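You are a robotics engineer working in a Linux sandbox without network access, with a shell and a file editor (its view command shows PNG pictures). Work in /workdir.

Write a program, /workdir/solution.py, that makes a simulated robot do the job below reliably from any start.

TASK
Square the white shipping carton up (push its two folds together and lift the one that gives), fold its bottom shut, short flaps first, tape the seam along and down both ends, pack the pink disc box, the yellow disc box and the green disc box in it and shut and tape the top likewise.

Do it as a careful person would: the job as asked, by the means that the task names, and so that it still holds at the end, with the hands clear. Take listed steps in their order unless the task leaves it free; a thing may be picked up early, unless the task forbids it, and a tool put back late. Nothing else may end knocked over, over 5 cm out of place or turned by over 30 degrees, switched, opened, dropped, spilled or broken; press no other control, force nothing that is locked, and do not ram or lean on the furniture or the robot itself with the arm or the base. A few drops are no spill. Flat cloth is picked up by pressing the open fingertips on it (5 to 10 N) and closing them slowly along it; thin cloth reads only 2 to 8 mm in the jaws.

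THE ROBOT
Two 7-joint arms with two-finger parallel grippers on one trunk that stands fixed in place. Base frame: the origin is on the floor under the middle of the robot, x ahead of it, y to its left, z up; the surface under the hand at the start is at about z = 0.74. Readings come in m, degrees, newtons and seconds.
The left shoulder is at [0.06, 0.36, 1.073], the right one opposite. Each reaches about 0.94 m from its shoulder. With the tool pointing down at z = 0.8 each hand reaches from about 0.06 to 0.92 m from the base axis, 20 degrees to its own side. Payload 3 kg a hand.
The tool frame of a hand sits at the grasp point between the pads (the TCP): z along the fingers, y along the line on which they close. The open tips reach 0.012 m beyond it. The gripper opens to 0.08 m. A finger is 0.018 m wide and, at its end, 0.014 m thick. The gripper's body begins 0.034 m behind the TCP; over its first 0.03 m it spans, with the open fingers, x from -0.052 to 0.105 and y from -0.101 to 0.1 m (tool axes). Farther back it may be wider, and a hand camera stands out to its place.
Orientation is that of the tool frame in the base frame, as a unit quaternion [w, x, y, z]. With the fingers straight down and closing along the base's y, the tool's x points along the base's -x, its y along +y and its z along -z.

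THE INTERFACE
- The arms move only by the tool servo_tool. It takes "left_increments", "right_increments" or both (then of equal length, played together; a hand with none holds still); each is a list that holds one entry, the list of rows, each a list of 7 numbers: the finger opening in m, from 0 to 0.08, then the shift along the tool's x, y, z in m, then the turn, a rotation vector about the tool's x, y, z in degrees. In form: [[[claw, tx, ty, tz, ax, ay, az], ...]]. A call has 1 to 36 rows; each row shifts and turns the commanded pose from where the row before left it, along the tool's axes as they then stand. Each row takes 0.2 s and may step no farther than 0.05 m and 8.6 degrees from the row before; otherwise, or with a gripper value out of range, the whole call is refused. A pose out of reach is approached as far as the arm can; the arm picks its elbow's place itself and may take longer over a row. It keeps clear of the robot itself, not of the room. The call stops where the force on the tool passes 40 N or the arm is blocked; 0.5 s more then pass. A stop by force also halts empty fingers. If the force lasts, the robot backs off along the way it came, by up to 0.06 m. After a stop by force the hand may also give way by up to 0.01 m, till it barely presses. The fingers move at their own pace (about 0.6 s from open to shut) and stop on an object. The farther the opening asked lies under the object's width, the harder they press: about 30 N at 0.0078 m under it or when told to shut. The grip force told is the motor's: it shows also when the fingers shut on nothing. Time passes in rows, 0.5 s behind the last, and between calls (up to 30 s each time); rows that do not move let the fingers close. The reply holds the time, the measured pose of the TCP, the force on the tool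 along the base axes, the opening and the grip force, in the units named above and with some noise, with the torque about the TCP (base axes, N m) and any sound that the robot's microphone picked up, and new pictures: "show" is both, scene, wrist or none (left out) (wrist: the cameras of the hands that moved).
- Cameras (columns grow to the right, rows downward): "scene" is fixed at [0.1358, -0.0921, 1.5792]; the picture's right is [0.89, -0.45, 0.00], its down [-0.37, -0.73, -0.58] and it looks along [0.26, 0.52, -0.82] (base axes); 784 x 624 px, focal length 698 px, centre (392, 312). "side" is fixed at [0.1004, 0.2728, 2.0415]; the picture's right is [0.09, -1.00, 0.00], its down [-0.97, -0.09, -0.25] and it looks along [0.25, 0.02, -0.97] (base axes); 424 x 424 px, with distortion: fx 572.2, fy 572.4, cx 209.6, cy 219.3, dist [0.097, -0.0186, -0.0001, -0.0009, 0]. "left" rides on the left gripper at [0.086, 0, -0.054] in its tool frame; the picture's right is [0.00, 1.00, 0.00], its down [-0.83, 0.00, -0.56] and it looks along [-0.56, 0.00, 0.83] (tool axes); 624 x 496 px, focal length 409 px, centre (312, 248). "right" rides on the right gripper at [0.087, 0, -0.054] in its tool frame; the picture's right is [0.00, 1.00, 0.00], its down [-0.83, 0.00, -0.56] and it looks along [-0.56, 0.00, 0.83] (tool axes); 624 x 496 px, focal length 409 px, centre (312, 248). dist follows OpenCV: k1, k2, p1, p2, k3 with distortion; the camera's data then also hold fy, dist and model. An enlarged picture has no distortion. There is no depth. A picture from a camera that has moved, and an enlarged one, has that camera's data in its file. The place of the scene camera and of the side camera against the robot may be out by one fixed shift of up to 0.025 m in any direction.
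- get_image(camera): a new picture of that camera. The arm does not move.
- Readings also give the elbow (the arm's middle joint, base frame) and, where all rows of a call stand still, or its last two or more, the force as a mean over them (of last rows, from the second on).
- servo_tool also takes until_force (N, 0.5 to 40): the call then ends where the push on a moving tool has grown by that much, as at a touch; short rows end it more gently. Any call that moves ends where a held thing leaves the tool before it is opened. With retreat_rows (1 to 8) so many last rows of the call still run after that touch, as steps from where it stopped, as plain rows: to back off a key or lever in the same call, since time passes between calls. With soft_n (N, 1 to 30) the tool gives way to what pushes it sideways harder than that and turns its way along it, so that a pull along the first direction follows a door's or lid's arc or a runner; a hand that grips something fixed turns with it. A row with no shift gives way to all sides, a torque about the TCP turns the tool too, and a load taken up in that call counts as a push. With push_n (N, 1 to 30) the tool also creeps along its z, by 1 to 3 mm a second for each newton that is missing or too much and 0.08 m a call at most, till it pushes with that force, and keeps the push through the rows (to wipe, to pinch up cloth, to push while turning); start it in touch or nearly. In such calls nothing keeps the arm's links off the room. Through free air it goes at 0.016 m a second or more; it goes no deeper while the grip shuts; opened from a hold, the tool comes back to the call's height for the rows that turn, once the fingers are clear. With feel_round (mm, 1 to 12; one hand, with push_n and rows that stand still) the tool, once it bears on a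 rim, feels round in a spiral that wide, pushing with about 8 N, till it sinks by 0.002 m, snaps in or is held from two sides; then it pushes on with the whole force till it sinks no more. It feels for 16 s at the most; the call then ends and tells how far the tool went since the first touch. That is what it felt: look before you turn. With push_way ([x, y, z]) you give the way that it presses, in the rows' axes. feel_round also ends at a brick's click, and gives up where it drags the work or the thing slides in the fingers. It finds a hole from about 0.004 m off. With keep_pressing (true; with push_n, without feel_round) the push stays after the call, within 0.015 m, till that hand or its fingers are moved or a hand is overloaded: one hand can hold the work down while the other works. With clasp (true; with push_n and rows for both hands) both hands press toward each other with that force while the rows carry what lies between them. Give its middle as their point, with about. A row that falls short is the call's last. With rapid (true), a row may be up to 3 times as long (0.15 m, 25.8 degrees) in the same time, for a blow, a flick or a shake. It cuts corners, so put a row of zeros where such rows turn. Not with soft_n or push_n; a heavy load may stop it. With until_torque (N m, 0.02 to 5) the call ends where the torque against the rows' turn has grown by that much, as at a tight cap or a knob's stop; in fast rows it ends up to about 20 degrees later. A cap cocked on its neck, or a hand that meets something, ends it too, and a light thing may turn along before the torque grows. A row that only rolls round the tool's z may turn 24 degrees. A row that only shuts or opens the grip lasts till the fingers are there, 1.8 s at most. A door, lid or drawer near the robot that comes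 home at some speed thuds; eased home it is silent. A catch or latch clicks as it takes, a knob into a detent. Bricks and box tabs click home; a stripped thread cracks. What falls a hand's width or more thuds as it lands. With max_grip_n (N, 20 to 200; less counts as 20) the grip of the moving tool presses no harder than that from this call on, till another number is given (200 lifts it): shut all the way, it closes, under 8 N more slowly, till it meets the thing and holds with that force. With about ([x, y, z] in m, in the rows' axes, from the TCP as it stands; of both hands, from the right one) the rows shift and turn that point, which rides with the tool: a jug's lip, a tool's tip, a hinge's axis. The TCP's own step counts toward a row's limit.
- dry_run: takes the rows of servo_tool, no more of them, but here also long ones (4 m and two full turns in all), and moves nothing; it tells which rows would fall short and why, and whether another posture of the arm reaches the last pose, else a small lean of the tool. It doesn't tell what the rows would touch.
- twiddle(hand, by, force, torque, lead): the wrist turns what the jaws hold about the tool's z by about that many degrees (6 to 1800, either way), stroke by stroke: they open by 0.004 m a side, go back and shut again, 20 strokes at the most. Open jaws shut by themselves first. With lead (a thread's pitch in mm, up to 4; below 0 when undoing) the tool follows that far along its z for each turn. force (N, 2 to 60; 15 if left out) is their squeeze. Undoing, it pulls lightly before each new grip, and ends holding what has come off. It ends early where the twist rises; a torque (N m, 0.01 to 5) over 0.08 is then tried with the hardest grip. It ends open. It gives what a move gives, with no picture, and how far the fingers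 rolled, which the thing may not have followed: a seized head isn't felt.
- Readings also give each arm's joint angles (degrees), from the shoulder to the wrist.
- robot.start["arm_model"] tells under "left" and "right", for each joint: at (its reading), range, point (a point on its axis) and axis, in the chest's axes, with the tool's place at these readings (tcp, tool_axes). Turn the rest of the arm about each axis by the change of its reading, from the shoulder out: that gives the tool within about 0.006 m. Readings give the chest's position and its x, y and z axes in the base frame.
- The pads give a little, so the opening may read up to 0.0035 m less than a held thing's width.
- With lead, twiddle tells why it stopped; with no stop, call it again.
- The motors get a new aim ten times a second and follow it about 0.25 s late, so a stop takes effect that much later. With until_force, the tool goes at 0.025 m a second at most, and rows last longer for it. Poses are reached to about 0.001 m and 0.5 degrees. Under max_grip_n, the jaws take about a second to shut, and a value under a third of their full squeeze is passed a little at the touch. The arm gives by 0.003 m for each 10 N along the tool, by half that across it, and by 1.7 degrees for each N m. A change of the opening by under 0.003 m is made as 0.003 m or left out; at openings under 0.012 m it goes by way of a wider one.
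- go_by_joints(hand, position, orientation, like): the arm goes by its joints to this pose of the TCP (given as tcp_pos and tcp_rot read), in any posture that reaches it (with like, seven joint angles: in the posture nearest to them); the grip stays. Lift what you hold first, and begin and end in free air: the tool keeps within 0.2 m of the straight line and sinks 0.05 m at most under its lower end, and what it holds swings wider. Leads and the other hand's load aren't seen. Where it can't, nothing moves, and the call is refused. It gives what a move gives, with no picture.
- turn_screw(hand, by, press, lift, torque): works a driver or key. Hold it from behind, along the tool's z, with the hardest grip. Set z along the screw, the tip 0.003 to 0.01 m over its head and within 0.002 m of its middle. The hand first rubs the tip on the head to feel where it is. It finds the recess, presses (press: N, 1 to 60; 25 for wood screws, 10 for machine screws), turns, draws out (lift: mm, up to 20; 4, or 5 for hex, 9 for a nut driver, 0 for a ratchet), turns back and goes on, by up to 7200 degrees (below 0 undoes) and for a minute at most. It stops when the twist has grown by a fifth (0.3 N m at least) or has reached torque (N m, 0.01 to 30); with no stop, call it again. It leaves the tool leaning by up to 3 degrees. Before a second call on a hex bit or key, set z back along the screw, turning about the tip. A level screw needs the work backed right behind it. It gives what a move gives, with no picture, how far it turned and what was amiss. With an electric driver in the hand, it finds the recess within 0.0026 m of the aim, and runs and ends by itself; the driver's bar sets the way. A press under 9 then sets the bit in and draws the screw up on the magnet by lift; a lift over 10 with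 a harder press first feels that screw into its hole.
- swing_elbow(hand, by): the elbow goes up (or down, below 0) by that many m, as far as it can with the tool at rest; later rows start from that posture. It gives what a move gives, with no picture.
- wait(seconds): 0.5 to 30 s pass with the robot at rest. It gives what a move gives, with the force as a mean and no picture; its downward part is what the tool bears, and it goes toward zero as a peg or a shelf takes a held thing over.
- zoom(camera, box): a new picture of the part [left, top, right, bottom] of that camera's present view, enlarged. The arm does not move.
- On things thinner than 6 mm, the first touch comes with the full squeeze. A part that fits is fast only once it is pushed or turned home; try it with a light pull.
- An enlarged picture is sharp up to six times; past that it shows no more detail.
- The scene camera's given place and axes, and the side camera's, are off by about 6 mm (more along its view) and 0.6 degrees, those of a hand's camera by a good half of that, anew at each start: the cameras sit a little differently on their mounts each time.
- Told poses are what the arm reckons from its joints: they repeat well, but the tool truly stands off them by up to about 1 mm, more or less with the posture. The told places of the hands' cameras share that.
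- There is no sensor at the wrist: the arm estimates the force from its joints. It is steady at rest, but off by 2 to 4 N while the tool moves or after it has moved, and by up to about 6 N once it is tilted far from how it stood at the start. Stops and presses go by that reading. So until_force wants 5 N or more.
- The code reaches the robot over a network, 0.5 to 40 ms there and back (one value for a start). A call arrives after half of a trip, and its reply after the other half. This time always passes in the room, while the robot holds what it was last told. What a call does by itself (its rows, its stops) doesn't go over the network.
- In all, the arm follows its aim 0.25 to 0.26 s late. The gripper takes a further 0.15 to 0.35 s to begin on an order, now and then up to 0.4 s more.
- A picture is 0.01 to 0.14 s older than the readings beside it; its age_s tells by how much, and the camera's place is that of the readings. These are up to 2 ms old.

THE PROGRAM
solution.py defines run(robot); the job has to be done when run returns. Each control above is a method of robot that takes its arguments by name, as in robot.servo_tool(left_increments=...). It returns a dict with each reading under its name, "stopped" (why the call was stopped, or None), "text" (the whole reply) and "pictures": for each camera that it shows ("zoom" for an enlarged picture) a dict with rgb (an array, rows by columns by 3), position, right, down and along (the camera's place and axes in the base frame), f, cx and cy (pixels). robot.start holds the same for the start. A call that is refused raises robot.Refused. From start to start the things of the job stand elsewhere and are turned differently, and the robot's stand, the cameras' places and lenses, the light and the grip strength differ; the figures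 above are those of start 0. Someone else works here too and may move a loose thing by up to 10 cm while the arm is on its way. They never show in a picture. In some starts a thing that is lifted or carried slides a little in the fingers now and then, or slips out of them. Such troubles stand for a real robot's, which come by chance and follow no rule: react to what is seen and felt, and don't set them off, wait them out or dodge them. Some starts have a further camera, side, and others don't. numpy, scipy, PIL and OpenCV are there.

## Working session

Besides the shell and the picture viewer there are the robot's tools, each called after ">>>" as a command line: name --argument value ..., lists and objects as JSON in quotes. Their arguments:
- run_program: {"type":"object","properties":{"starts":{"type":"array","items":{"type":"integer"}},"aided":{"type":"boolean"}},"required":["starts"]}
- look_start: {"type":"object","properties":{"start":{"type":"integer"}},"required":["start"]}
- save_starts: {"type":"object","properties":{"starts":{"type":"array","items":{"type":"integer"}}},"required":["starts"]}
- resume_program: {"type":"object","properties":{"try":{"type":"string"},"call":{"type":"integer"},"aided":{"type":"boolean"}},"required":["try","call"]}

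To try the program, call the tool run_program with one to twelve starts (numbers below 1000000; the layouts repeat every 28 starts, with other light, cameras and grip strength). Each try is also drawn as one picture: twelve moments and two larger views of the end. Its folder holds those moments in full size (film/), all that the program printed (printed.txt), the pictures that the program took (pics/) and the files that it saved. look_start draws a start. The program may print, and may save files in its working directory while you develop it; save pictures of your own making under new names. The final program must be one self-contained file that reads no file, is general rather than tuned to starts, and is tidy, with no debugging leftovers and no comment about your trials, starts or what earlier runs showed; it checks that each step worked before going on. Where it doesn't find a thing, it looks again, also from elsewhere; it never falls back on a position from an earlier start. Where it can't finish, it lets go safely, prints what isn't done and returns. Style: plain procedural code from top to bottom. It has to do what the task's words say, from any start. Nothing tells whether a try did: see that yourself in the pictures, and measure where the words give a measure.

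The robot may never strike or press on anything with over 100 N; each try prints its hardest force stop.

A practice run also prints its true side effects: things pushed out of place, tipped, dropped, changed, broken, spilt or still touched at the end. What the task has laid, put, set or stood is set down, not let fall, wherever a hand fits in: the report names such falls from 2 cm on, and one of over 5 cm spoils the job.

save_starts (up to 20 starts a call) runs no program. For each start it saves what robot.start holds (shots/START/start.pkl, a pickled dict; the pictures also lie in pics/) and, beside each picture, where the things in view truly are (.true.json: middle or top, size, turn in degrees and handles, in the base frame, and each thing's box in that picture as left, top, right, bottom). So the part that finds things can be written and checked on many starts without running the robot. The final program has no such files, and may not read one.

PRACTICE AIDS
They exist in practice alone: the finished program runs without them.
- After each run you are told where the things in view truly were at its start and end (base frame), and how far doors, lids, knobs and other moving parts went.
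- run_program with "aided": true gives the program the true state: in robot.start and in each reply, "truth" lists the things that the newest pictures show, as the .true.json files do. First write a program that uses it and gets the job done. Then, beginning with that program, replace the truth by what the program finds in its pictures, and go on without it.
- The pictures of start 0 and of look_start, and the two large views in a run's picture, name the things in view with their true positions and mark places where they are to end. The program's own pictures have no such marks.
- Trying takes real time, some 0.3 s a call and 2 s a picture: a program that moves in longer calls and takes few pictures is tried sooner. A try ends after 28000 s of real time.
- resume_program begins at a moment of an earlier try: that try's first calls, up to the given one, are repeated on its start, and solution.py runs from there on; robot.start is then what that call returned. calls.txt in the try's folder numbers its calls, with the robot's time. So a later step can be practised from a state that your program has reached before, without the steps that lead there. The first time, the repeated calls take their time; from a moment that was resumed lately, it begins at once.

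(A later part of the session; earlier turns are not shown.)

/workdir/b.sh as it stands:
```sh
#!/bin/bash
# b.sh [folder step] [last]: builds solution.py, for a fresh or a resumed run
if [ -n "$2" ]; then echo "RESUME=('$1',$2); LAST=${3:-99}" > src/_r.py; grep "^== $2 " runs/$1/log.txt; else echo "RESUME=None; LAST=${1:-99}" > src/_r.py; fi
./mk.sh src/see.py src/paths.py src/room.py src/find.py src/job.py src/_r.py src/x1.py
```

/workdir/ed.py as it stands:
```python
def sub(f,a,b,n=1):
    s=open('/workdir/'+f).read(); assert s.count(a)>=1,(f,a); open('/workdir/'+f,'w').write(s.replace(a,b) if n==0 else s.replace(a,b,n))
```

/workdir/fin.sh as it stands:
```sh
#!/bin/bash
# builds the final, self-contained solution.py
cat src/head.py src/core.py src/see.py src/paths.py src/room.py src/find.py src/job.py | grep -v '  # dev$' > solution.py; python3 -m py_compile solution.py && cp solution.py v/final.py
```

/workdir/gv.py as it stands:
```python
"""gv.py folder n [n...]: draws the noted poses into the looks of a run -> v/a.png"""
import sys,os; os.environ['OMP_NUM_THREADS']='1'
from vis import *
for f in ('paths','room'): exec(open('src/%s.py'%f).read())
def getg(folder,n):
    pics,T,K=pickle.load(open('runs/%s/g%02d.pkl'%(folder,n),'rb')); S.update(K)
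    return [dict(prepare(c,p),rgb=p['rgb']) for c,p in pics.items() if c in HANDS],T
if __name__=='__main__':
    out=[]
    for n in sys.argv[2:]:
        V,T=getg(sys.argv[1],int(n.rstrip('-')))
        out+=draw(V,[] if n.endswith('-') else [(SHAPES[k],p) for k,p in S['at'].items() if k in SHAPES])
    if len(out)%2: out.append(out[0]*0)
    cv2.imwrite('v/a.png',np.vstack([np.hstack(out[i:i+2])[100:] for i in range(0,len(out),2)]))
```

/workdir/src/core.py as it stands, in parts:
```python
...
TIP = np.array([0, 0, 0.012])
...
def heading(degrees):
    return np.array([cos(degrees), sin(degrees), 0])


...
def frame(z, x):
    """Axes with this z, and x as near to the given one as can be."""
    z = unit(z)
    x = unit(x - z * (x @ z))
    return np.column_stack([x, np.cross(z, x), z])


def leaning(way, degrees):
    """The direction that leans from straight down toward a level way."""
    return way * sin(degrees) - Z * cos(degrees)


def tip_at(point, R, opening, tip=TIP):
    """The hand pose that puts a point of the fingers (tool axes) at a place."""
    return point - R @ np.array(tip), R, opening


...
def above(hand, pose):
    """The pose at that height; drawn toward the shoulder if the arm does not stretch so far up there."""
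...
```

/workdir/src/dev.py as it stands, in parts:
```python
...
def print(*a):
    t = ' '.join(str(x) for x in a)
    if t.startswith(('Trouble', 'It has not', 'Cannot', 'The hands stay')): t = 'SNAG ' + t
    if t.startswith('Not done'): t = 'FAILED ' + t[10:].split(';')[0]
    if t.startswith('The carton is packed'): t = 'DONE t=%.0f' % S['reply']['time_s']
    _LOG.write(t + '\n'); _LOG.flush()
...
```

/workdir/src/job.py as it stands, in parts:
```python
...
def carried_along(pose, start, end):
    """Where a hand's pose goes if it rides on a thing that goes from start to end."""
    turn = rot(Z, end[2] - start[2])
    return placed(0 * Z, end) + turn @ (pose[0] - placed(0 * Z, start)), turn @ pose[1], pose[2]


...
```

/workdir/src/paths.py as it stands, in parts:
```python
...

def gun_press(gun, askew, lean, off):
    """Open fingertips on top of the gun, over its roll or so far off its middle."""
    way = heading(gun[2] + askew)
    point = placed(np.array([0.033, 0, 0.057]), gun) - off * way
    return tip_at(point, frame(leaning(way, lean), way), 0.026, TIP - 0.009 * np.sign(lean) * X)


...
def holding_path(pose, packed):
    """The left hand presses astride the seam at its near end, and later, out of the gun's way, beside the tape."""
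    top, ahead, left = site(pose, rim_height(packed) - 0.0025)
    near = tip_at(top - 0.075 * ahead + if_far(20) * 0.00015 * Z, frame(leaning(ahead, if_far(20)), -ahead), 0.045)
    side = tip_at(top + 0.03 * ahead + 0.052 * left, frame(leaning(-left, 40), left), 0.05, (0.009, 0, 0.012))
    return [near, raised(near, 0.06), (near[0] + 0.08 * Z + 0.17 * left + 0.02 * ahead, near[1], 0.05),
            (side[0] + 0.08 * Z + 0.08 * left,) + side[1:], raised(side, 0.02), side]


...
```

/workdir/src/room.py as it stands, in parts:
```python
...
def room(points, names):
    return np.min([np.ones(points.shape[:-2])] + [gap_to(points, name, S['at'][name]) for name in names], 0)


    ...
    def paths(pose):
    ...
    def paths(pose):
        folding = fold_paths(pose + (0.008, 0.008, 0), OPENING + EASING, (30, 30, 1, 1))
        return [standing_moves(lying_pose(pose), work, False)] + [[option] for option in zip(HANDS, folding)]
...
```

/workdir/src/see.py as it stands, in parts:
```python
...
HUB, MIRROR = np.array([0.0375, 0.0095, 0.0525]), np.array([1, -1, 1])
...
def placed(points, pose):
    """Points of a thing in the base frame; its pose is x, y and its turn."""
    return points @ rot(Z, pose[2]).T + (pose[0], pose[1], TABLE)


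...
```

```bash
cd /workdir && cat src/room.py; ls runs/118_start101/*.png; grep -n "^== " runs/118_start101/log.txt | tail -2
```

```text
# ---------------------------------------------------------------- room on the table

def lattice(*ranges):
    return np.stack(np.meshgrid(*ranges, indexing='ij'), -1).reshape(-1, len(ranges))


def outline(half_x, half_y, *heights):
    points = lattice(*(np.linspace(-half, half, 2 + int(half / 0.008)) for half in (half_x, half_y)), heights)
    return points[(np.abs(points[:, 0]) == half_x) | (np.abs(points[:, 1]) == half_y)]


def slab(half_x, half_y, height):
    return lattice(*(np.linspace(-half, half, 2 + int(half / 0.012)) for half in (half_x, half_y)), [height])


HAND_BODY = np.vstack([outline(0.021, 0.102, -0.034, -0.09), lattice([-0.052], [-0.022, 0.022], [-0.045, -0.08]),
                       lattice([0.075, 0.111], [-0.019, 0.019], [-0.05, -0.085]),
                       [0.055 * heading(a) - back * Z for a in range(0, 360, 45) for back in (0.15, 0.22, 0.29)]])
GUN_BODY = (np.array([HUB[:2] + 0.0545 * heading(a)[:2] for a in range(0, 360, 20)] + [(0.153, -0.05), (0.14, -0.063), (-0.153, -0.018)]))
GUN_BODY = (np.array([(x, y, z) for x, y in GUN_BODY for z in (0, 0.058)]) - GRIP[0]) @ GRIP[1]
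GUN_OUTLINE = outline(0.153, 0.055, 0.03)
# Blocks that hold each thing: middle and half sizes in its own axes, and how far it leans back.
BULK = {name: [((half[2] - 0.004) * Z, half, 0)] for name, half in BOXES.items()}
BULK['tape gun'] = [((0.0375, 0.0095, 0), (0.051, 0.051, 0.058), 0), ((-0.087, -0.018, 0), (0.067, 0.012, 0.046), 0),
                    ((0.115, -0.035, 0), (0.04, 0.028, 0.058), 0)]
BULK['fallen tape gun'] = [(middle * MIRROR, half, lean) for middle, half, lean in BULK['tape gun']]
BULK['leaflet'] = [((0.0445, 0, -0.0227), (0.05, 0.21, 0.297), 27)]
BULK['wall'] = [((0, 1.012, 0), (2, 1, 2), 0)]
BULK['flat carton'] = [((0, 0, 0), (0.12, 0.17, 0.012), 0)]
BULK['standing sleeve'] = [((0, 0, 0), (LENGTH, WIDTH, 0.215), 0)]
BULK['standing carton'] = [((0, 0, 0), (LENGTH, WIDTH, 0.17), 0)]
SPREAD_FLAPS = (0, 0, 0.125), (LENGTH, WIDTH + 0.062, 0.018), 0


def hand_points(*poses, holding=np.zeros((0, 3))):
    points = []
    for place, axes, opening in poses:
        fingers = [(x, y * (opening / 2 + thick), z) for x in (-0.009, 0.009) for y in (-1, 1)
                   for thick, z in ((0, 0.012), (0.014, 0.012), (0.02, -0.012), (0.025, -0.034))]
        points.append(place + np.vstack([fingers, HAND_BODY, holding]) @ axes.T)
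    return np.vstack(points)


def gap_to(points, name, pose):
    """How near the points (the last axis but one) come to a thing at this pose; below 0 if they reach into it."""
    gaps = []
    for middle, half, lean in BULK[name] + [SPREAD_FLAPS] * int(min(pose[6:], default=0) < -20):
        beyond = np.abs((points - placed(np.array(middle), pose)) @ (rot(Z, pose[2]) @ rot(Y, lean))) - half
        gaps.append((np.linalg.norm(np.maximum(beyond, 0), axis=-1) + np.minimum(beyond.max(-1), 0)).min(-1))
    return np.min(gaps, 0)


def room(points, names):
    return np.min([np.ones(points.shape[:-2])] + [gap_to(points, name, S['at'][name]) for name in names], 0)


def spread_over(points, poses):
    """Points that belong to the pose (0, 0, 0), at each of these poses."""
    turns = Rotation.from_rotvec(poses[:, 2:3] * Z, degrees=True).as_matrix()
    return points @ turns.transpose(0, 2, 1) + (poses * (1, 1, 0))[:, None]


def room_at(points, poses, names):
    return np.concatenate([room(spread_over(points, poses[k:k + 100]), names) for k in range(0, len(poses), 100)])


def crowding(points, poses, movable=()):
    """Grows where the points, put at the poses, come near the things on the table. A movable box costs no more than moving it."""
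    points = points[np.unique(np.round(points / 0.008), axis=0, return_index=True)[1]]
    cost = 0
    S['gaps'] = []  # dev
    for name, height in [(colour, 0.11) for colour in COLOURS] + [('tape gun', 0.11), ('leaflet', 0.3)]:
        gap = room_at(points[points[:, 2] < TABLE + height], poses, [name])
        S['gaps'].append(gap)  # dev
        cost = cost + np.minimum(5 * shortfall(gap, 0.025) + 0.5 * shortfall(gap, 0.06), 1.6 if name in movable else np.inf)
    return cost


def overhang(points, poses):
    return 8 * shortfall(((spread_over(points, poses) - S['corner']) @ S['inward']).min(1), 0.025)


def least_strain(options):
    least = 20
    for option in options:
        least = min(least, strain(*option)) if least > 0.3 else least
    return least


def cheapest(poses, costs, paths):
    """The pose at which its cost and the strain of the moves there add up to the least. Each move is a choice of (hand, path).
    A pose that strains the arms tells against those near it."""
    feared, totals = np.zeros(len(poses)), {}
    while len(totals) < (40 if min(totals.values(), default=20) < 12 else 200):
        k = np.argmin(costs + feared)
        if k in totals:
            break
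        load = 0
        for options in paths(poses[k]):
            load += least_strain(options) if load < 20 else 0
        totals[k] = costs[k] + load
        feared = np.maximum(feared, min(load, 4) * (1 - np.linalg.norm((poses - poses[k]) / (0.06, 0.06, 20), axis=1)))
        feared[k] = max(feared[k], load)
    best = min(totals, key=totals.get)
    S['dbg'] = '%.1f+%.1f n=%d gaps %s' % (costs[best], totals[best] - costs[best], len(totals), I([g[best] * 1e3 for g in S['gaps']]))  # dev
    S['dbg'] += ' ' + ','.join('%.1f' % least_strain(p) for p in paths(poses[best]))  # dev
    if totals[best] - costs[best] >= 20:
        raise Snag('there is no place on the table where the hands can do this')
    return poses[best]


def table_poses(step, turns):
    ahead, left, turn = lattice(np.arange(0.06, 0.36, step), np.arange(-0.6, -0.28, step), turns).T
    places = S['corner'] + np.outer(ahead, S['inward']) + np.outer(left, np.cross(Z, S['inward']))
    return np.column_stack([places[:, :2], turn])


def work_sweep(pose):
    """Points of all that comes near the table while the carton that stands at a pose is worked on."""
    points = [hand_points(*taping_path(pose, packed), holding=GUN_BODY) for packed in (False, True)]
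    return np.vstack(points + [hand_points(*sum(tipping_paths(pose, lying_place(pose), -0.025), [])), hand_points(*short_flap_path(pose, True, 1, 100)[::4]),
                               hand_points(*sum(long_flap_paths(pose, True), [])), placed(slab(0.15, WIDTH + 0.01, 0.04), pose)])


def flat_sweep(flat):
    return np.vstack([hand_points(*sum(fold_paths(flat, OPENING + EASING, (12, 9, 0.02, 0.03)), [])), placed(slab(0.12, 0.17, 0.01), flat)])


def standing_moves(lying, place, shut):
    """The ways to stand a carton up that lies a little less handily than at this pose."""
    lying = np.r_[lying[:3] + (-0.01, 0.01, -4), lying[3:]]
    return [(hand, path[:-1:3] + path[-1:]) for hand, path in standing_paths(lying, place, shut)]


def choose_work_place(movable):
    """Where the carton is to stand: on the table, with room for the hands and the gun, and within easy reach."""
    poses = table_poses(0.018, np.arange(-30, 31, 6))
    costs = 60 * ((poses[:, :2] - 0.52 * heading(13 - if_far(13))[:2]) ** 2).sum(1) + ((poses[:, 2] - 2 + if_far(20)) / 25) ** 2
    costs += crowding(work_sweep(np.zeros(3)), poses, movable) + overhang(outline(0.08, 0.06, 0), poses)
    costs += np.minimum(overhang(outline(LENGTH, WIDTH, 0), poses), 3 - if_far(2))

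    def paths(pose):
        near, far = pose + (-0.012, 0, -3), pose + (0.005, 0, 5)
        (keeping, second, _), holding = long_flap_paths(near, True), holding_path(far, False)
        tipping = tipping_outline(near, lying_place(pose))
        folding = short_flap_path(far, False, 1, 105)
        moves = [('right', taping_path(near, True)), ('right', taping_path(far, True)), ('right', tipping[1]), ('left', tipping[0]),
                 ('left', holding_path(near, True)), ('left', holding), ('left', spreading_paths(far)[0][:1]),
                 (S['lead'], keeping + second[::9]), (S['lead'], folding[::12])]
        return [[option] for option in moves] + [standing_moves(opened(lying_place(pose)), pose, True)]
    return cheapest(poses, costs, paths)


def opened(pose, skew=0, short=0, long=0):
    return np.r_[pose[:3], skew, short, short, long, long]


def lying_pose(flat):
    """Where the carton that is squared up from this flat pose comes to lie."""
    return opened(np.r_[placed(0.048 * Y, flat)[:2], flat[2]], 16)


def choose_flat_place(flat, work, movable):
    """Where the flat carton is to lie, so that the hands get at its folds and can take it on to the work place."""
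    poses = np.vstack([flat, table_poses(0.015, np.arange(-35, 26, 5))])
    costs = crowding(flat_sweep(np.zeros(3)), poses, movable) + overhang(outline(0.05, 0.15, 0), poses)
    costs += 40 * ((poses[:, :2] - work[:2]) ** 2).sum(1) + (wrap(poses[:, 2] - work[2]) / 28) ** 2 + (wrap(poses[:, 2] - flat[2]) / 90) ** 2
    costs[0] -= 1

    def paths(pose):
        folding = fold_paths(pose + (0.008, 0.008, 0), OPENING + EASING, (30, 30, 1, 1))
        return [standing_moves(lying_pose(pose), work, False)] + [[option] for option in zip(HANDS, folding)]
    return cheapest(poses, costs, paths)


def drag_route(start, goal):
    """The flat carton's poses on its way, by the place where it has the most room to turn."""
    turn, vias = wrap(goal[2] - start[2]), (start[:2] + goal[:2]) / 2 + lattice(*[np.arange(-0.15, 0.16, 0.025)] * 2)
    routes = np.array([[start, (*via, start[2] + first * turn), (*via, start[2] + second * turn), (*goal[:2], start[2] + turn)]
                       for via in vias for first, second in ((0.5, 0.5), (0, 0.5), (0.5, 1), (0, 1))])
    poses = np.concatenate([routes[:, :-1] + share * np.diff(routes, axis=1) for share in (0.25, 0.5, 0.75, 1)], 1)
    costs = crowding(placed(outline(0.12, 0.17, 0.01), np.zeros(3)), poses.reshape(-1, 3)) + overhang(outline(0.04, 0.04, 0), poses.reshape(-1, 3))
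    costs = costs.reshape(len(routes), -1)
    lengths = np.linalg.norm(np.diff(routes[..., :2], axis=1), axis=2).sum(1)
    return list(routes[np.argmin(costs.max(1) + costs.mean(1) + 8 * lengths)])


def dragging_sweep(start, goal):
    poses = np.array(smooth(drag_route(start, goal), (0.02, 0.02, 8))[1:])
    return np.vstack(spread_over(placed(outline(0.11, 0.16, 0.01), np.zeros(3)), poses))


def other_things(name):
    return [other for other in S['at'] if other in BULK and other != name]


def beyond_reach(poses):
    """How much farther off they are than the lead hand reaches when it points straight down."""
    return np.maximum(np.linalg.norm(to_shoulder(S['lead'], poses), axis=-1) - 0.775, 0)


def way_down(grasp):
    """Points of the hand on its way down to a box."""
    return hand_points(grasp, backed(grasp, PEEK / 2), *(raised(backed(grasp, PEEK), by) for by in (0, 0.025, 0.05, 0.08)))


def wanted_grasps(name, box):
    """The grasps by which a standing box is packed or a lying one is stood up, each with the box's pose as the hand faces it."""
    grasp, ways = (box_grasp, (0, 180)) if name in COLOURS else (edge_grasp, (0, 90, 180, 270))
    return [(box + (0, 0, way), grasp(box + (0, 0, way))) for way in ways]


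def easy_grasps(name, box):
    return [(facing, grasp) for facing, grasp in wanted_grasps(name, box)
            if room(way_down(grasp), other_things(name)) > 0.012 and len(postures(S['lead'], grasp))
            and strain(S['lead'], [grasp]) < 12]


def sliding_holds(name, others):
    """The holds by which a box can be slid and that the hand has room for among other things, the squarest first.
    Each comes after the pose that the box takes in it, as jaws that shut askew turn it."""
    box, leans = S['at'][name], np.arange(-45, 46, 15)
    if name in COLOURS:
        holds = [((abs(askew) + abs(lean)) / 15 + (off != 0.012) / 2, box + askew * Z, box_grasp(box + way * Z, askew, off, lean))
                 for way, askew, off, lean in lattice((0, 180), (0, -15, 15, -30, 30, -44, 44), (-0.012, 0, 0.012), leans)]
        holds += [(2.5 + abs(lean) / 15, box, box_grasp(box, across, 0, lean)) for across, lean in lattice((90, 270), np.arange(-60, 61, 15))]
    else:
        holds = [(lean / 15, box, top_press(box, askew, lean)) for askew, lean in lattice(np.arange(0, 360, 30), (0, 25, 40))]
    holds = [(cost + 3 * shortfall(gap, 0.02), at, hold) for cost, at, hold in holds
             for gap in [room(way_down(hold), others)] if gap > 0.008]
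    return ((at, hold) for _, at, hold in sorted(holds, key=lambda entry: entry[0])
            if strain(S['lead'], [backed(hold, PEEK), hold]) < 12)


def grasp_room(name, poses, others, turn=0):
    """The room for the best of the wanted grasps, if a box were at each of these poses."""
    return np.max([room_at(hand_points(grasp), poses, others) for _, grasp in wanted_grasps(name, turn * Z)], 0)


def free_places(name, box, hold, kept_clear):
    """Where a box that is held so can be slid to, out of the way of the points. Those at which it is easy to grasp come first."""
    half, others = BOXES[name], other_things(name)
    poses = box + lattice(*[np.arange(-0.16, 0.17, 0.02)] * 2, np.arange(-75, 76, 15))
    body = placed(outline(half[0], half[1] + 0.005, 0.01, half[2], 2 * half[2]), np.zeros(3))
    apart = cKDTree(kept_clear).query(spread_over(body, poses), distance_upper_bound=0.04)[0].min(1)
    poses, apart = poses[apart > 0.012], apart[apart > 0.012]
    if not len(poses):
        return
    hand = (hand_points(hold) - placed(0 * Z, box)) @ rot(Z, box[2]) + TABLE * Z
    costs = 6 * np.linalg.norm(poses[:, :2] - box[:2], axis=1) + np.abs(poses[:, 2] - box[2]) / 90 + overhang(body, poses)
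    costs += 4 * shortfall(apart, 0.04) + 2 * shortfall(room_at(body, poses, others), 0.035)
    costs += 3 * (beyond_reach(poses) > 0) + 30 * beyond_reach(poses) + 4 * shortfall(grasp_room(name, poses, others), 0.03)
    order, awkward = [k for k in np.argsort(costs)[:300] if costs[k] < 14 and gap_to(kept_clear, name, poses[k]) > 0.018], []
    for k in order:
        gaps = room_at(np.vstack([body, hand]), box + np.linspace(0, 1, 8)[:, None] * (poses[k] - box), others)
        if gaps.min() > min(gaps[0], 0.008) - 0.003:
            if costs[k] < costs[order[0]] + 1.5 and len(awkward) < 30 and easy_grasps(name, poses[k]):
                yield poses[k]
            else:
                awkward.append(poses[k])
    yield from awkward


def sliding_paths(name, kept_clear):
    """Some ways to slide a box out of the way of the points, each after the pose at which it ends."""
    holds = itertools.islice(sliding_holds(name, other_things(name)), 8)
    ways = ((goal, [backed(hold, PEEK), hold, carried_along(hold, box, goal)]) for box, hold in holds
            for goal in itertools.islice(free_places(name, box, hold, kept_clear), 0, 7, 6))
    return list(itertools.islice((way for way in ways if strain(S['lead'], way[1]) < 12), 10))


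def is_cramped(path):
    """The right wrist would come too near its own shoulder."""
    return min(np.linalg.norm(to_shoulder('right', backed(pose, 0.25)[0])) for pose in path) < 0.34


def returning_paths(name, gun):
    """The ways for the right hand to take the gun from this pose back to its place or, if it has to be turned over, near it."""
    place, grasp, others = S['gun place'], gun_grasp(gun), other_things(name)
    paths = [[grasp, above('right', grasp), carried_along(above('right', grasp), gun, place)]]
    if 'fallen' in name:
        places = [np.r_[placed(by * X, place)[:2], place[2]] for by in (0, 0.04, 0.08)]
        paths = [turning_path(gun, at, side) for at in places for side in (1, -1) if room(placed(GUN_OUTLINE, at), others) > -0.02]
    return [path for path in paths if room(hand_points(gun_peek(name, gun, path[0]), *path), others) > 0.008
            and not is_cramped(path) and strain('right', path) < 10]


def handier_place(name):
    """A pose near its own place that the gun can be dragged to, and from which it can be taken."""
    gun, place = S['at'][name], S['gun place']
    poses = np.r_[place[:2], gun[2]] + lattice(*[np.arange(-0.12, 0.13, 0.03)] * 2, np.arange(-90, 91, 30))
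    body = placed(GUN_OUTLINE, np.zeros(3))
    costs = 12 * np.linalg.norm(poses[:, :2] - place[:2], axis=1) + np.abs(poses[:, 2] - gun[2]) / 45
    costs += sum(3 * shortfall(room_at(body, gun + share * (poses - gun), other_things(name)), 0.03) for share in (0.3, 0.6, 1))
    costs += overhang(outline(0.09, 0.05, 0), poses)
    for pose in poses[np.argsort(costs)[:120]]:
        if all(returning_paths(name, pose + off * X) for off in (-0.015, 0.015)):
            return pose
    raise Snag('the tape gun lies where it cannot be taken')


def dragging_paths(name, goal):
    """The ways for the right hand to drag the gun to a goal, those with the most room and the least lean first."""
    gun, found = S['at'][name], []
    for askew, lean, off in lattice(np.arange(0, 360, 15), (0, 25, -25, 40), (0, -0.028, 0.028)):
        press = gun_press(gun, askew, lean, off)
        path = [press, carried_along(press, gun, goal)]
        gap = room(hand_points(*path, *(raised(pose, by) for pose in path for by in (0.05, 0.1))), other_things(name))
        if gap > 0.008 and (askew % 45 == 0 or gap < 0.03):
            found.append((abs(lean) / 25 + 40 * abs(off) + 3 * shortfall(gap, 0.03), path))
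    return [path for _, path in sorted(found, key=lambda entry: entry[0])][:24]


def toppling_paths(name):
    """The ways to take the gun that stands on an edge to its place, turned as it should be or less, and tilt it over there."""
    gun, place, paths = S['at'][name], S['gun place'], []
    for share, lean in lattice((0, 0.35, 0.7, 1), (0, 20)):
        grasp, there = roll_grasp(name, gun, 90, lean), place + share * wrap(gun[2] - place[2]) * Z
        down = [raised(roll_grasp(name, there, tilt, lean), 0.002) for tilt in (90, 72, 53)]
        paths.append([grasp[:2] + (0.08,), above('right', grasp), above('right', down[0])] + down)
    return [path for path in paths if room(hand_points(*path), other_things(name)) > 0.005 and not is_cramped(path)]


def righting_paths(name):
    """The ways to stand a lying box up that the hand has room for, each with the pose at which the box ends."""
    others, found = other_things(name), []
    release = hand_points(righting_path(0 * Z, 0 * Z)[-1][:2] + (0.08,))
    for box, _ in easy_grasps(name, S['at'][name]):
        places = box + lattice(*[np.arange(-0.16, 0.17, 0.04)] * 2, np.arange(-90, 91, 30))
        costs = 4 * np.linalg.norm(places[:, :2] - box[:2], axis=1) + np.abs(places[:, 2] - box[2]) / 120
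        costs += overhang(outline(0.06, 0.06, 0), places) + 6 * shortfall(room_at(release, places, others), 0.03)
        costs += 2 * shortfall(grasp_room(COLOURS[0], places, others, 90), 0.04)
        for k in np.argsort(costs)[:60:6]:
            path = righting_path(box, places[k])
            if room(hand_points(*path[1:], holding=lattice((-0.04, 0.04), (-0.038, 0.038), (0, 0.05))), others) > 0.012:
                found.append((costs[k], places[k] + (0, 0, 90), path))
    return [entry[1:] for entry in sorted(found, key=lambda entry: entry[0])]
runs/118_start101/film.png
runs/118_start101/s01_snag.png
runs/118_start101/s02_snag.png
runs/118_start101/s03_snag.png
runs/118_start101/s04_snag.png
runs/118_start101/s05_snag.png
runs/118_start101/s06_snag.png
runs/118_start101/s07_snag.png
142:== 16 tape the top t=1054 call=448 g=66 cpu=162
160:== 17 put the tape gun back t=1213 call=519 g=72 cpu=168
```

```bash
cd /workdir && python3 gv.py 118_start101 77 78 79 80
```

```text
(no output)
```

View /workdir/v/a.png

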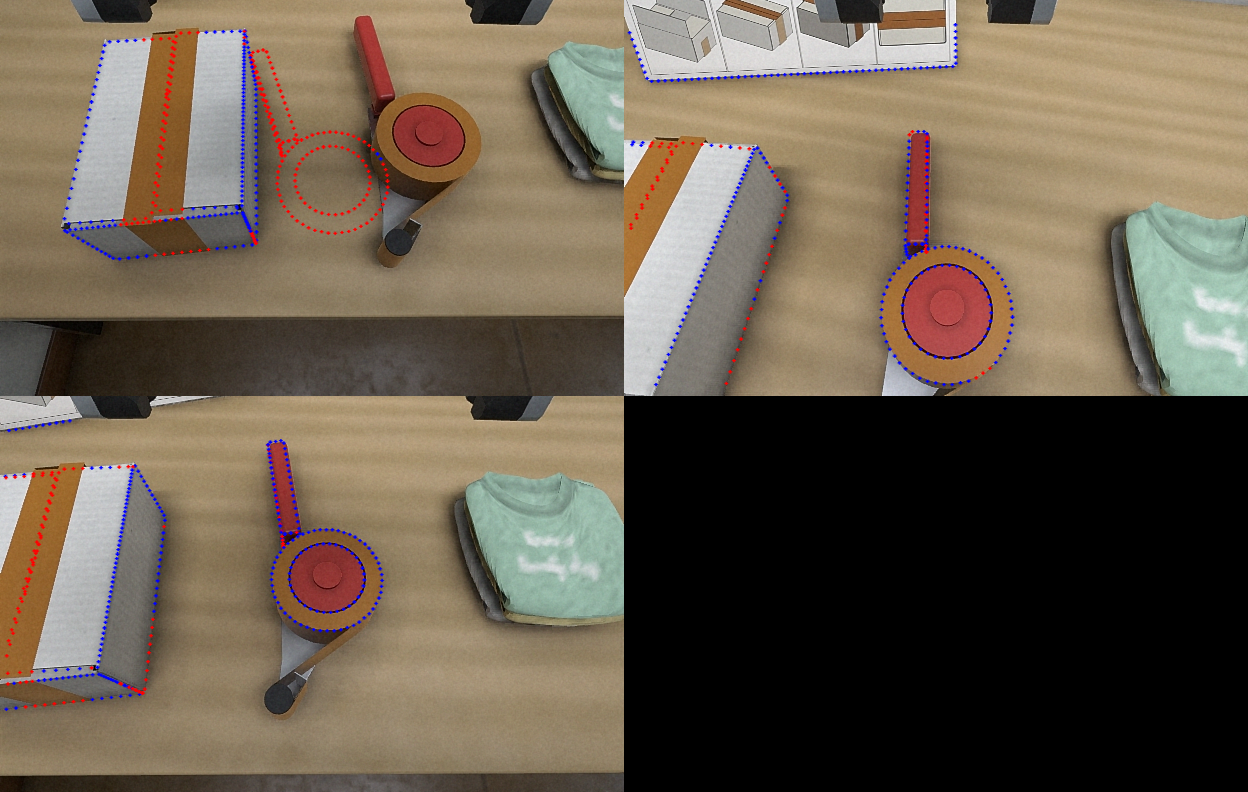

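```bash
cd /workdir && python3 - <<'E'
import glob,re,collections
rows=[]
for f in sorted(glob.glob('runs/1[01]*/log.txt')):
    step=None
    for l in open(f):
        if l.startswith('== '): step=l.split()[1]
        if l.startswith('    119,40') :
            t=l.split()
            far=[x for x in t[:t.index(next((x for x in t if x.startswith('94,16')),t[-1]))]]
            i=next((k for k,x in enumerate(t) if x.startswith('121,2')),None)
            near=t[i+1:] if i else []
            fr=next((x for x in far if 'R' in x),None); nr=next((x for x in near if 'R' in x),None)
            rows.append((f.split('/')[1],step,fr,nr,[x for x in near if ',40:' in x][:1],[x for x in far if ',8:' in x][-1:]))
for st in ('6','16'):
    R=[r for r in rows if r[1]==st]
    print(st,len(R),'far first rip',sorted(collections.Counter(r[2] and r[2].split(':')[0] for r in R).items(),key=str))
    print('   near first rip',sorted(collections.Counter(r[3] and r[3].split(':')[0] for r in R).items(),key=str))
    print('   near end',sorted(collections.Counter(r[4][0].split(':')[0] if r[4] else None for r in R).items(),key=str))
    print('   odd',[r for r in R if not r[2] or not r[3]])
E
```

```text
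6 48 far first rip [('105,40', 1), ('108,40', 3), ('110,40', 13), ('111,40', 22), ('113,40', 8), (None, 1)]
   near first rip [('111,8', 11), ('113,8', 25), ('114,8', 10), ('116,8', 2)]
   near end [('111,40', 16), ('113,40', 25), ('114,40', 5), ('116,40', 2)]
   odd [('118_start104', '6', None, '113,8:-6g21R', ['113,40:-5g21R'], ['98,8:-6g34'])]
16 44 far first rip [('102,40', 1), ('107,40', 4), ('108,40', 3), ('110,40', 6), ('111,40', 22), ('113,40', 7), ('114,40', 1)]
   near first rip [('110,8', 1), ('111,8', 4), ('113,8', 19), ('114,8', 15), ('116,8', 1), ('118,8', 2), (None, 2)]
   near end [('110,40', 1), ('111,40', 5), ('113,40', 22), ('114,40', 11), ('116,40', 1), ('118,40', 2), ('96,40', 1), (None, 1)]
   odd [('104_start71', '16', '108,40:5R', None, ['96,40:-4g31'], ['107,8:6R']), ('118_start102', '16', '110,40:8R', None, [], ['108,8:7R'])]
```

```bash
cd /workdir && mkdir -p old/src118 && cp src/*.py old/src118/ && python3 - <<'E'
from ed import sub
sub('src/room.py', "paths = [[grasp, above('right', grasp), carried_along(above('right', grasp), gun, place)]]", "paths = [[grasp, above('right', grasp), carried_along(above('right', grasp), gun, place)], [grasp, above('right', grasp)]]")
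sub('src/paths.py', '''def gun_press(gun, askew, lean, off):
    """Open fingertips on top of the gun, over its roll or so far off its middle."""
    way = heading(gun[2] + askew)
    point = placed(np.array([0.033, 0, 0.057]), gun) - off * way
    return tip_at(point, frame(leaning(way, lean), way), 0.026, TIP - 0.009 * np.sign(lean) * X)''', '''def gun_press(name, gun, askew, lean, off):
    """Open fingertips on the gun's side plate or astride the boss of its hub, over the roll's middle or so far off it."""
    way = heading(gun[2] + askew)
    point, opening = (np.array([0.033, 0, 0.057]), 0.026) if 'fallen' in name else (HUB + 0.003 * Z, 0.044)
    return tip_at(placed(point, gun) - off * way, frame(leaning(way, lean), way), opening, TIP - 0.009 * np.sign(lean) * X)''')
sub('src/room.py', "press = gun_press(gun, askew", "press = gun_press(name, gun, askew")
sub('src/paths.py', "side = tip_at(top + 0.03 * ahead + 0.052 * left, frame", "side = tip_at(top + 0.03 * ahead + 0.052 * left - 0.002 * packed * Z, frame")
E
grep -n gun_press *.py | grep -v solution; ./b.sh 118_start101 17
```

```text
t30.py:10:  print(lean,[(a,int(1e3*room(hand_points(gun_press(gun,a,lean)),other_things('tape gun')))) for a in range(0,360,15) if room(hand_points(gun_press(gun,a,lean)),other_things('tape gun'))>-.02])
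== 17 put the tape gun back t=1213 call=519 g=72 cpu=168
```

>>> resume_program --try "118_start101" --call 519 --aided true

```text
start 101: the program ran to its end; ended at 1321 s after 49 calls; force stops 0; side effects: none; picture: runs/119_start101/film.png
truly, at the start (base frame, m): white shipping carton middle [0.549, 0.255, 0.741], turned -78.0 degrees; disc box middle [0.474, 0.536, 0.778], turned 153.0 degrees; white shipping carton inside top [0.505, 0.246, 0.813], turned -78.0 degrees; disc box middle [0.683, 0.506, 0.778], turned 26.0 degrees; disc box middle [0.577, 0.438, 0.778], turned 83.0 degrees; white shipping carton right bottom flap middle [0.503, 0.072, 0.744], turned to -0.0 degrees (shut 90.0, open 0.0); white shipping carton back bottom flap middle [0.494, 0.101, 0.75], turned to 0.0 degrees (shut 90.0, open 0.0); white shipping carton right wall middle [0.583, 0.089, 0.744], turned to 2.0 degrees (shut 90.0, open 0.0); red tape gun middle [0.572, -0.142, 0.769], turned -6.0 degrees; white shipping carton back wall middle [0.577, 0.118, 0.75], turned to 178.0 degrees (shut 90.0, open 0.0); white shipping carton left bottom flap middle [0.462, 0.268, 0.747], turned to 0.0 degrees (shut 90.0, open 0.0); white shipping carton right top flap middle [0.664, 0.106, 0.744], turned to -0.0 degrees (shut 90.0, open 0.0); white shipping carton left wall middle [0.542, 0.285, 0.747], turned to 2.0 degrees (shut 90.0, open 0.0); white shipping carton back top flap middle [0.661, 0.136, 0.75], turned to 0.0 degrees (shut 90.0, open 0.0); white shipping carton front bottom flap middle [0.465, 0.238, 0.741], turned to 0.0 degrees (shut 90.0, open 0.0); white shipping carton left top flap middle [0.623, 0.302, 0.747], turned to 0.0 degrees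 (shut 90.0, open 0.0)
truly, at the end (base frame, m): white shipping carton middle [0.526, 0.193, 0.791], turned 4.0 degrees; white shipping carton inside top [0.531, 0.121, 0.747], turned 4.0 degrees; disc box middle [0.582, 0.095, 0.784], turned 5.0 degrees; disc box middle [0.486, 0.142, 0.784], turned -175.0 degrees; white shipping carton front top flap middle [0.528, 0.157, 0.841], turned to 90.3 degrees (shut 90.0, open 0.0); white shipping carton left top flap middle [0.468, 0.119, 0.838], turned to 90.0 degrees (shut 90.0, open 0.0); white shipping carton back top flap middle [0.54, 0.086, 0.841], turned to 90.1 degrees (shut 90.0, open 0.0); white shipping carton right top flap middle [0.6, 0.124, 0.838], turned to 90.0 degrees (shut 90.0, open 0.0); white shipping carton back wall middle [0.542, 0.05, 0.791], turned to 92.7 degrees (shut 90.0, open 0.0); white shipping carton left wall middle [0.433, 0.114, 0.791], turned to 87.3 degrees (shut 90.0, open 0.0)
truly, parts that move: white shipping carton right bottom flap turns from 90 (shut) to 0 (open) degrees: -0 at the start, -0 to 101.3 on the way, 89.7 at the end; white shipping carton back bottom flap turns from 90 (shut) to 0 (open) degrees: 0 at the start, -1.8 to 90.4 on the way, 90 at the end; white shipping carton right wall turns from 90 (shut) to 0 (open) degrees: 2 at the start, 2 to 119.4 on the way, 87.3 at the end; white shipping carton back wall turns from 90 (shut) to 0 (open) degrees: 178 at the start, 60.6 to 178 on the way, 92.7 at the end; white shipping carton left bottom flap turns from 90 (shut) to 0 (open) degrees: 0 at the start, 0 to 122.6 on the way, 89.7 at the end; white shipping carton right top flap turns from 90 (shut) to 0 (open) degrees: -0 at the start, -0 to 101.8 on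 the way, 90 at the end; white shipping carton left wall turns from 90 (shut) to 0 (open) degrees: 2 at the start, 2 to 119.4 on the way, 87.3 at the end; white shipping carton back top flap turns from 90 (shut) to 0 (open) degrees: 0 at the start, -107.2 to 90.4 on the way, 90.1 at the end
```

```bash
cd /workdir && cat runs/119_start101/log.txt | cut -c1-200; sed -n '/^== 2/,/^== 3/p' runs/118_start101/log.txt | cut -c1-200; ./b.sh
```

```text
== 17 put the tape gun back t=1213 call=519 g=72 cpu=1
  see tapegun 516,5,188 q0.78 err 2,-1,-1
   shift gun 516,5,188 577,-143,188
  again tapegun 516,7,188 q0.68 err 2,1,-1
  see tapegun 520,-22,201 q0.79 err 2,0,0
   shift gun 520,-22,201 577,-173,201
  again tapegun 521,-21,200 q0.72 err 3,1,-1
  see tapegun 578,-168,202 q0.81 err 1,0,1
  again tapegun 577,-168,201 q0.54 err 0,0,0
  again tapegun 578,-168,201 q0.69 err 1,0,0
   gun: tcp in gun axes [-32.6 -17.2  31.5] tilt 0 yaw off -0.1 grip 32.6 told [-28.  -18.5  52. ]
[down] t=1311.2 | R p=547,-157,772 e=0,0,0 F=1,0,-2 g=21.8
DONE t=1321
== 2 square the carton up t=102 call=40 g=8 cpu=68
  again flatcart 611,184,20 q0.65 
  see lyinslee 585,241,23,23,-2,4,2,0 q0.69 err 0,-2,0
     truth  lw=66 | C 557,308,834 yaw -67 tilt 66
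== 3 stand it bottom up t=197 call=63 g=10 cpu=72
```

```bash
cd /workdir && cat > lint.py <<'E'
import ast,builtins,sys,re,symtable
src=open('v/final.py').read(); tree=ast.parse(src)
top=symtable.symtable(src,'f','exec'); defined={s.get_name() for s in top.get_symbols() if s.is_assigned() or s.is_imported() or s.is_namespace()}
used=set(); 
def walk(t):
    for s in t.get_symbols():
        if s.is_referenced() and (s.is_global() or t is top):
            used.add(s.get_name())
        if t is not top and s.is_local() and s.get_name() in defined: print('shadow',t.get_name(),s.get_name())
    for c in t.get_children(): walk(c)
walk(top)
print('undefined',sorted(used-defined-set(dir(builtins)))); print('unused',sorted(defined-used))
for f in ast.walk(tree):
    if isinstance(f,ast.FunctionDef):
        st={n.id for n in ast.walk(f) if isinstance(n,ast.Name) and isinstance(n.ctx,ast.Store)}|{a.arg for a in f.args.args}
        ld={n.id for n in ast.walk(f) if isinstance(n,ast.Name) and isinstance(n.ctx,ast.Load)}
        if st-ld-{'_'}: print('unused local',f.name,st-ld-{'_'})
L=src.split('\n'); print(len(L),'lines; >120:',sum(len(l)>120 for l in L),' >130:',sum(len(l)>130 for l in L))
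keys=set(re.findall(r"S\['([a-z ]+)'\]",src)); print({k:len(re.findall(r"S\['%s'\]"%k,src)) for k in sorted(keys)})
E
./fin.sh; python3 lint.py; cat src/head.py; which pyflakes flake8 pycodestyle black
```

```text
shadow frame z
shadow frame x
shadow measured x
shadow measured y
shadow measured z
shadow servo a
shadow arm_balls back
shadow shortfall room
shadow postures a
shadow above back
shadow travel x
shadow travel y
shadow travel z
shadow park x
shadow park y
shadow likeness a
shadow find_table x
shadow find_table y
shadow panel middle
shadow panel a
shadow block middle
shadow block half
shadow block x
shadow block y
shadow block z
shadow block a
shadow disc middle
shadow disc a
shadow box_shape name
shadow on_edge name
shadow edgewise_gun_shape name
shadow flat_shape y
shadow flat_shape z
shadow flat_shape half
shadow flat_shape x
shadow match_edges reach
shadow agreement reach
shadow pull_onto_edges reach
shadow search name
shadow best_fit a
shadow table_places a
shadow wood_at x
shadow wood_at y
shadow spot name
shadow smooth a
shadow fold_poses opened
shadow fold_poses lean
shadow fold_poses middle
shadow standing_path middle
shadow standing_path grip
shadow gun_peek name
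shadow hinge lean
shadow roll_grasp name
shadow roll_grasp lean
shadow gun_press name
shadow gun_press lean
shadow rolling lean
shadow clasp_poses middle
shadow lying_place work
shadow box_grasp lean
shadow top_press lean
shadow righting_path middle
shadow genexpr half
shadow genexpr half
shadow hand_points x
shadow hand_points y
shadow hand_points z
shadow gap_to name
shadow gap_to middle
shadow gap_to half
shadow gap_to lean
shadow room name
shadow crowding name
shadow crowding colour
shadow choose_flat_place work
shadow other_things name
shadow wanted_grasps name
shadow easy_grasps name
shadow sliding_holds name
shadow sliding_holds lean
shadow grasp_room name
shadow free_places name
shadow free_places half
shadow free_places apart
shadow sliding_paths name
shadow returning_paths name
shadow handier_place name
shadow dragging_paths name
shadow dragging_paths lean
shadow toppling_paths name
shadow toppling_paths lean
shadow righting_paths name
shadow find name
shadow genexpr name
shadow find_again name
shadow find_upright_or_fallen name
shadow genexpr name
shadow genexpr name
shadow genexpr name
shadow survey name
shadow see_carton form
shadow seen_again name
shadow approach name
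shadow lower_onto name
shadow slide_box name
shadow shift_box name
shadow clear_places colour
shadow lay_out colour
shadow tape_wall lean
shadow run_tape lean
shadow drag_gun name
shadow topple_gun name
shadow turn_gun_over name
shadow return_gun name
shadow right_box name
shadow pack colour
shadow pack name
shadow shows_inside colour
shadow is_packed colour
shadow is_packed name
undefined []
unused ['box_shape', 'edgewise_gun_shape', 'is_packed', 'pack', 'run']
unused local travel {'rank'}
unused local short_flaps_folded {'packed'}
unused local long_flaps_folded {'packed'}
unused local go {'gun'}
2139 lines; >120: 92  >130: 27
{'arms': 4, 'at': 47, 'casts': 3, 'chest': 2, 'corner': 5, 'fallen tape gun': 1, 'flat carton': 1, 'form': 22, 'gun place': 7, 'heard': 4, 'held': 11, 'inward': 9, 'lane': 1, 'lead': 16, 'leaflet': 1, 'left': 3, 'mounts': 4, 'reply': 6, 'right': 6, 'robot': 8, 'slots': 5, 'tape gun': 1, 'views': 3, 'wall': 5, 'work': 15}
"""Squares a flat carton up, folds and tapes its bottom, packs three disc boxes, and folds and tapes its top.

Things are found by fitting their shapes to the edges in the pictures of the hands' cameras. The pose of a thing is its x, y and
turn on the table; that of a hand is its place, axes and opening. STEPS, at the end, lists the job with a check for each step.
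S holds what is known so far: the hands' commanded poses, the last reply, and under 'at' the pose of each thing.
"""which: no pyflakes in (/usr/local/sbin:/usr/local/bin:/usr/sbin:/usr/bin:/sbin:/bin)
which: no flake8 in (/usr/local/sbin:/usr/local/bin:/usr/sbin:/usr/bin:/sbin:/bin)
which: no pycodestyle in (/usr/local/sbin:/usr/local/bin:/usr/sbin:/usr/bin:/sbin:/bin)
which: no black in (/usr/local/sbin:/usr/local/bin:/usr/sbin:/usr/bin:/sbin:/bin)
```

```bash
cd /workdir && awk 'length>130 && !/# dev$/ {print FILENAME":"FNR": "$0}' src/core.py src/see.py src/paths.py src/room.py src/find.py src/job.py
```

```text
src/core.py:288:     return cost + 4 * shortfall(gap, 0.06) + 20 * (gap < 0.004) + 20 * (to_wall[:, LINKS:WRIST].min(1) < 0.01) + 20 * (to_wall[:, WRIST:].min(1) < 0.002)
src/core.py:472:                  for aside, slope, distance in ((55, 52, 0.48), (40, 49, 0.5), (70, 55, 0.48), (85, 62, 0.48), (25, 42, 0.52), (15, 35, 0.6))]
src/see.py:55:     """The table's near corner at the wall and its direction, from the larger patches of wood in view. None if there is too little."""
src/see.py:70:         found.append((snug * (near > 0 and far_left > S['left'][0] @ heading(yaw + 90)), *(near * heading(yaw) + far_left * heading(yaw + 90))[:2], yaw))
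src/see.py:153:         walls = [(k * LENGTH * long, WIDTH * wide, 0.0035) for k in (1, -1)] + [(k * WIDTH * wide, LENGTH * long, 0) for k in (1, -1)]
src/see.py:253:             change = -np.linalg.solve(weighted @ J + np.eye(len(state)), weighted @ miss + np.nan_to_num((state - prior) / spread))
src/see.py:339:     SPOTS[form] = [('red', on_edge(np.array([x, -0.018, z]), form)) for x in np.linspace(-0.14, -0.05, 4) for z in (0.02, 0.037)] \
src/paths.py:29:     """Both hands on the folds, the sleeve opened and its lower long wall leaning by so many degrees on the edge that stays down."""
src/paths.py:65:     return [(pinch - 0.05 * ahead, grip, 0.06), (pinch, grip, 0.06)] + swing + [carried(1, lowest(1)), carried(1, lowest(1) + 0.05)[:2] + (0.04,)]
src/paths.py:84: LONG_FLAP_WAY = [(0, 0.0695), (0.0176, 0.0657), (0.0338, 0.0585), (0.0467, 0.0467), (0.051, 0.032), (0.05, 0.018), (0.048, 0.0085)]
src/paths.py:149:     """The hand pose that puts the roller's axle so far toward the seam's near end and so high over it, the gun leaning that way."""
src/paths.py:159:     return [rolling(top, ahead, *key) for key in keys + [(0.1, 0.01, 36), (0.12, -0.01, 76), (0.115, DOWN, 76), (0.115, DOWN, 30)]]
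src/paths.py:166:     side = tip_at(top + 0.03 * ahead + 0.052 * left - 0.002 * packed * Z, frame(leaning(-left, 40), left), 0.05, (0.009, 0, 0.012))
src/paths.py:181:         poses.append(tip_at(middle + point + (press - WIDTH - 0.0015) * inward, R, 0.08, (0, -0.04 * np.sign(R[:, 1] @ wrist), 0.012)))
src/room.py:21: GUN_BODY = (np.array([HUB[:2] + 0.0545 * heading(a)[:2] for a in range(0, 360, 20)] + [(0.153, -0.05), (0.14, -0.063), (-0.153, -0.018)]))
src/room.py:123:     return np.vstack(points + [hand_points(*sum(tipping_paths(pose, lying_place(pose), -0.025), [])), hand_points(*short_flap_path(pose, True, 1, 100)[::4]),
src/room.py:128:     return np.vstack([hand_points(*sum(fold_paths(flat, OPENING + EASING, (12, 9, 0.02, 0.03)), [])), placed(slab(0.12, 0.17, 0.01), flat)])
src/room.py:149:         moves = [('right', taping_path(near, True)), ('right', taping_path(far, True)), ('right', tipping[1]), ('left', tipping[0]),
src/room.py:169:     costs += 40 * ((poses[:, :2] - work[:2]) ** 2).sum(1) + (wrap(poses[:, 2] - work[2]) / 28) ** 2 + (wrap(poses[:, 2] - flat[2]) / 90) ** 2
src/room.py:184:     costs = crowding(placed(outline(0.12, 0.17, 0.01), np.zeros(3)), poses.reshape(-1, 3)) + overhang(outline(0.04, 0.04, 0), poses.reshape(-1, 3))
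src/room.py:228:         holds += [(2.5 + abs(lean) / 15, box, box_grasp(box, across, 0, lean)) for across, lean in lattice((90, 270), np.arange(-60, 61, 15))]
src/room.py:285:         paths = [turning_path(gun, at, side) for at in places for side in (1, -1) if room(placed(GUN_OUTLINE, at), others) > -0.02]
src/find.py:12:     paths = [[looking(target, rot(Z, turn) @ way, slope - lower, distance)] for lower in (0, 12) for turn in (0, -25, 25, -50, 50)]
src/find.py:89:     """Parks the hands, and tells whether the carton has taken this form, near the guess. Notes it, and the angles of these flaps."""
src/job.py:134:         return reach_either([(hand, [tip_at(placed(0.012 * Z, at), frame(-Z, heading(flat[2] + turn + gain * (at[2] - flat[2]))), 0.08)
src/job.py:201:     hand, (before, pinch, *swing, off) = approach(S['form'], lambda lying: reach_either(standing_paths(lying, S['work'], shut)), *HANDS)
src/job.py:548:     if not (shows_inside(S['views'], colour) or shows_inside(look_at(placed(0.05 * Z, carton()), heading(carton()[2]), 80), colour)):
```

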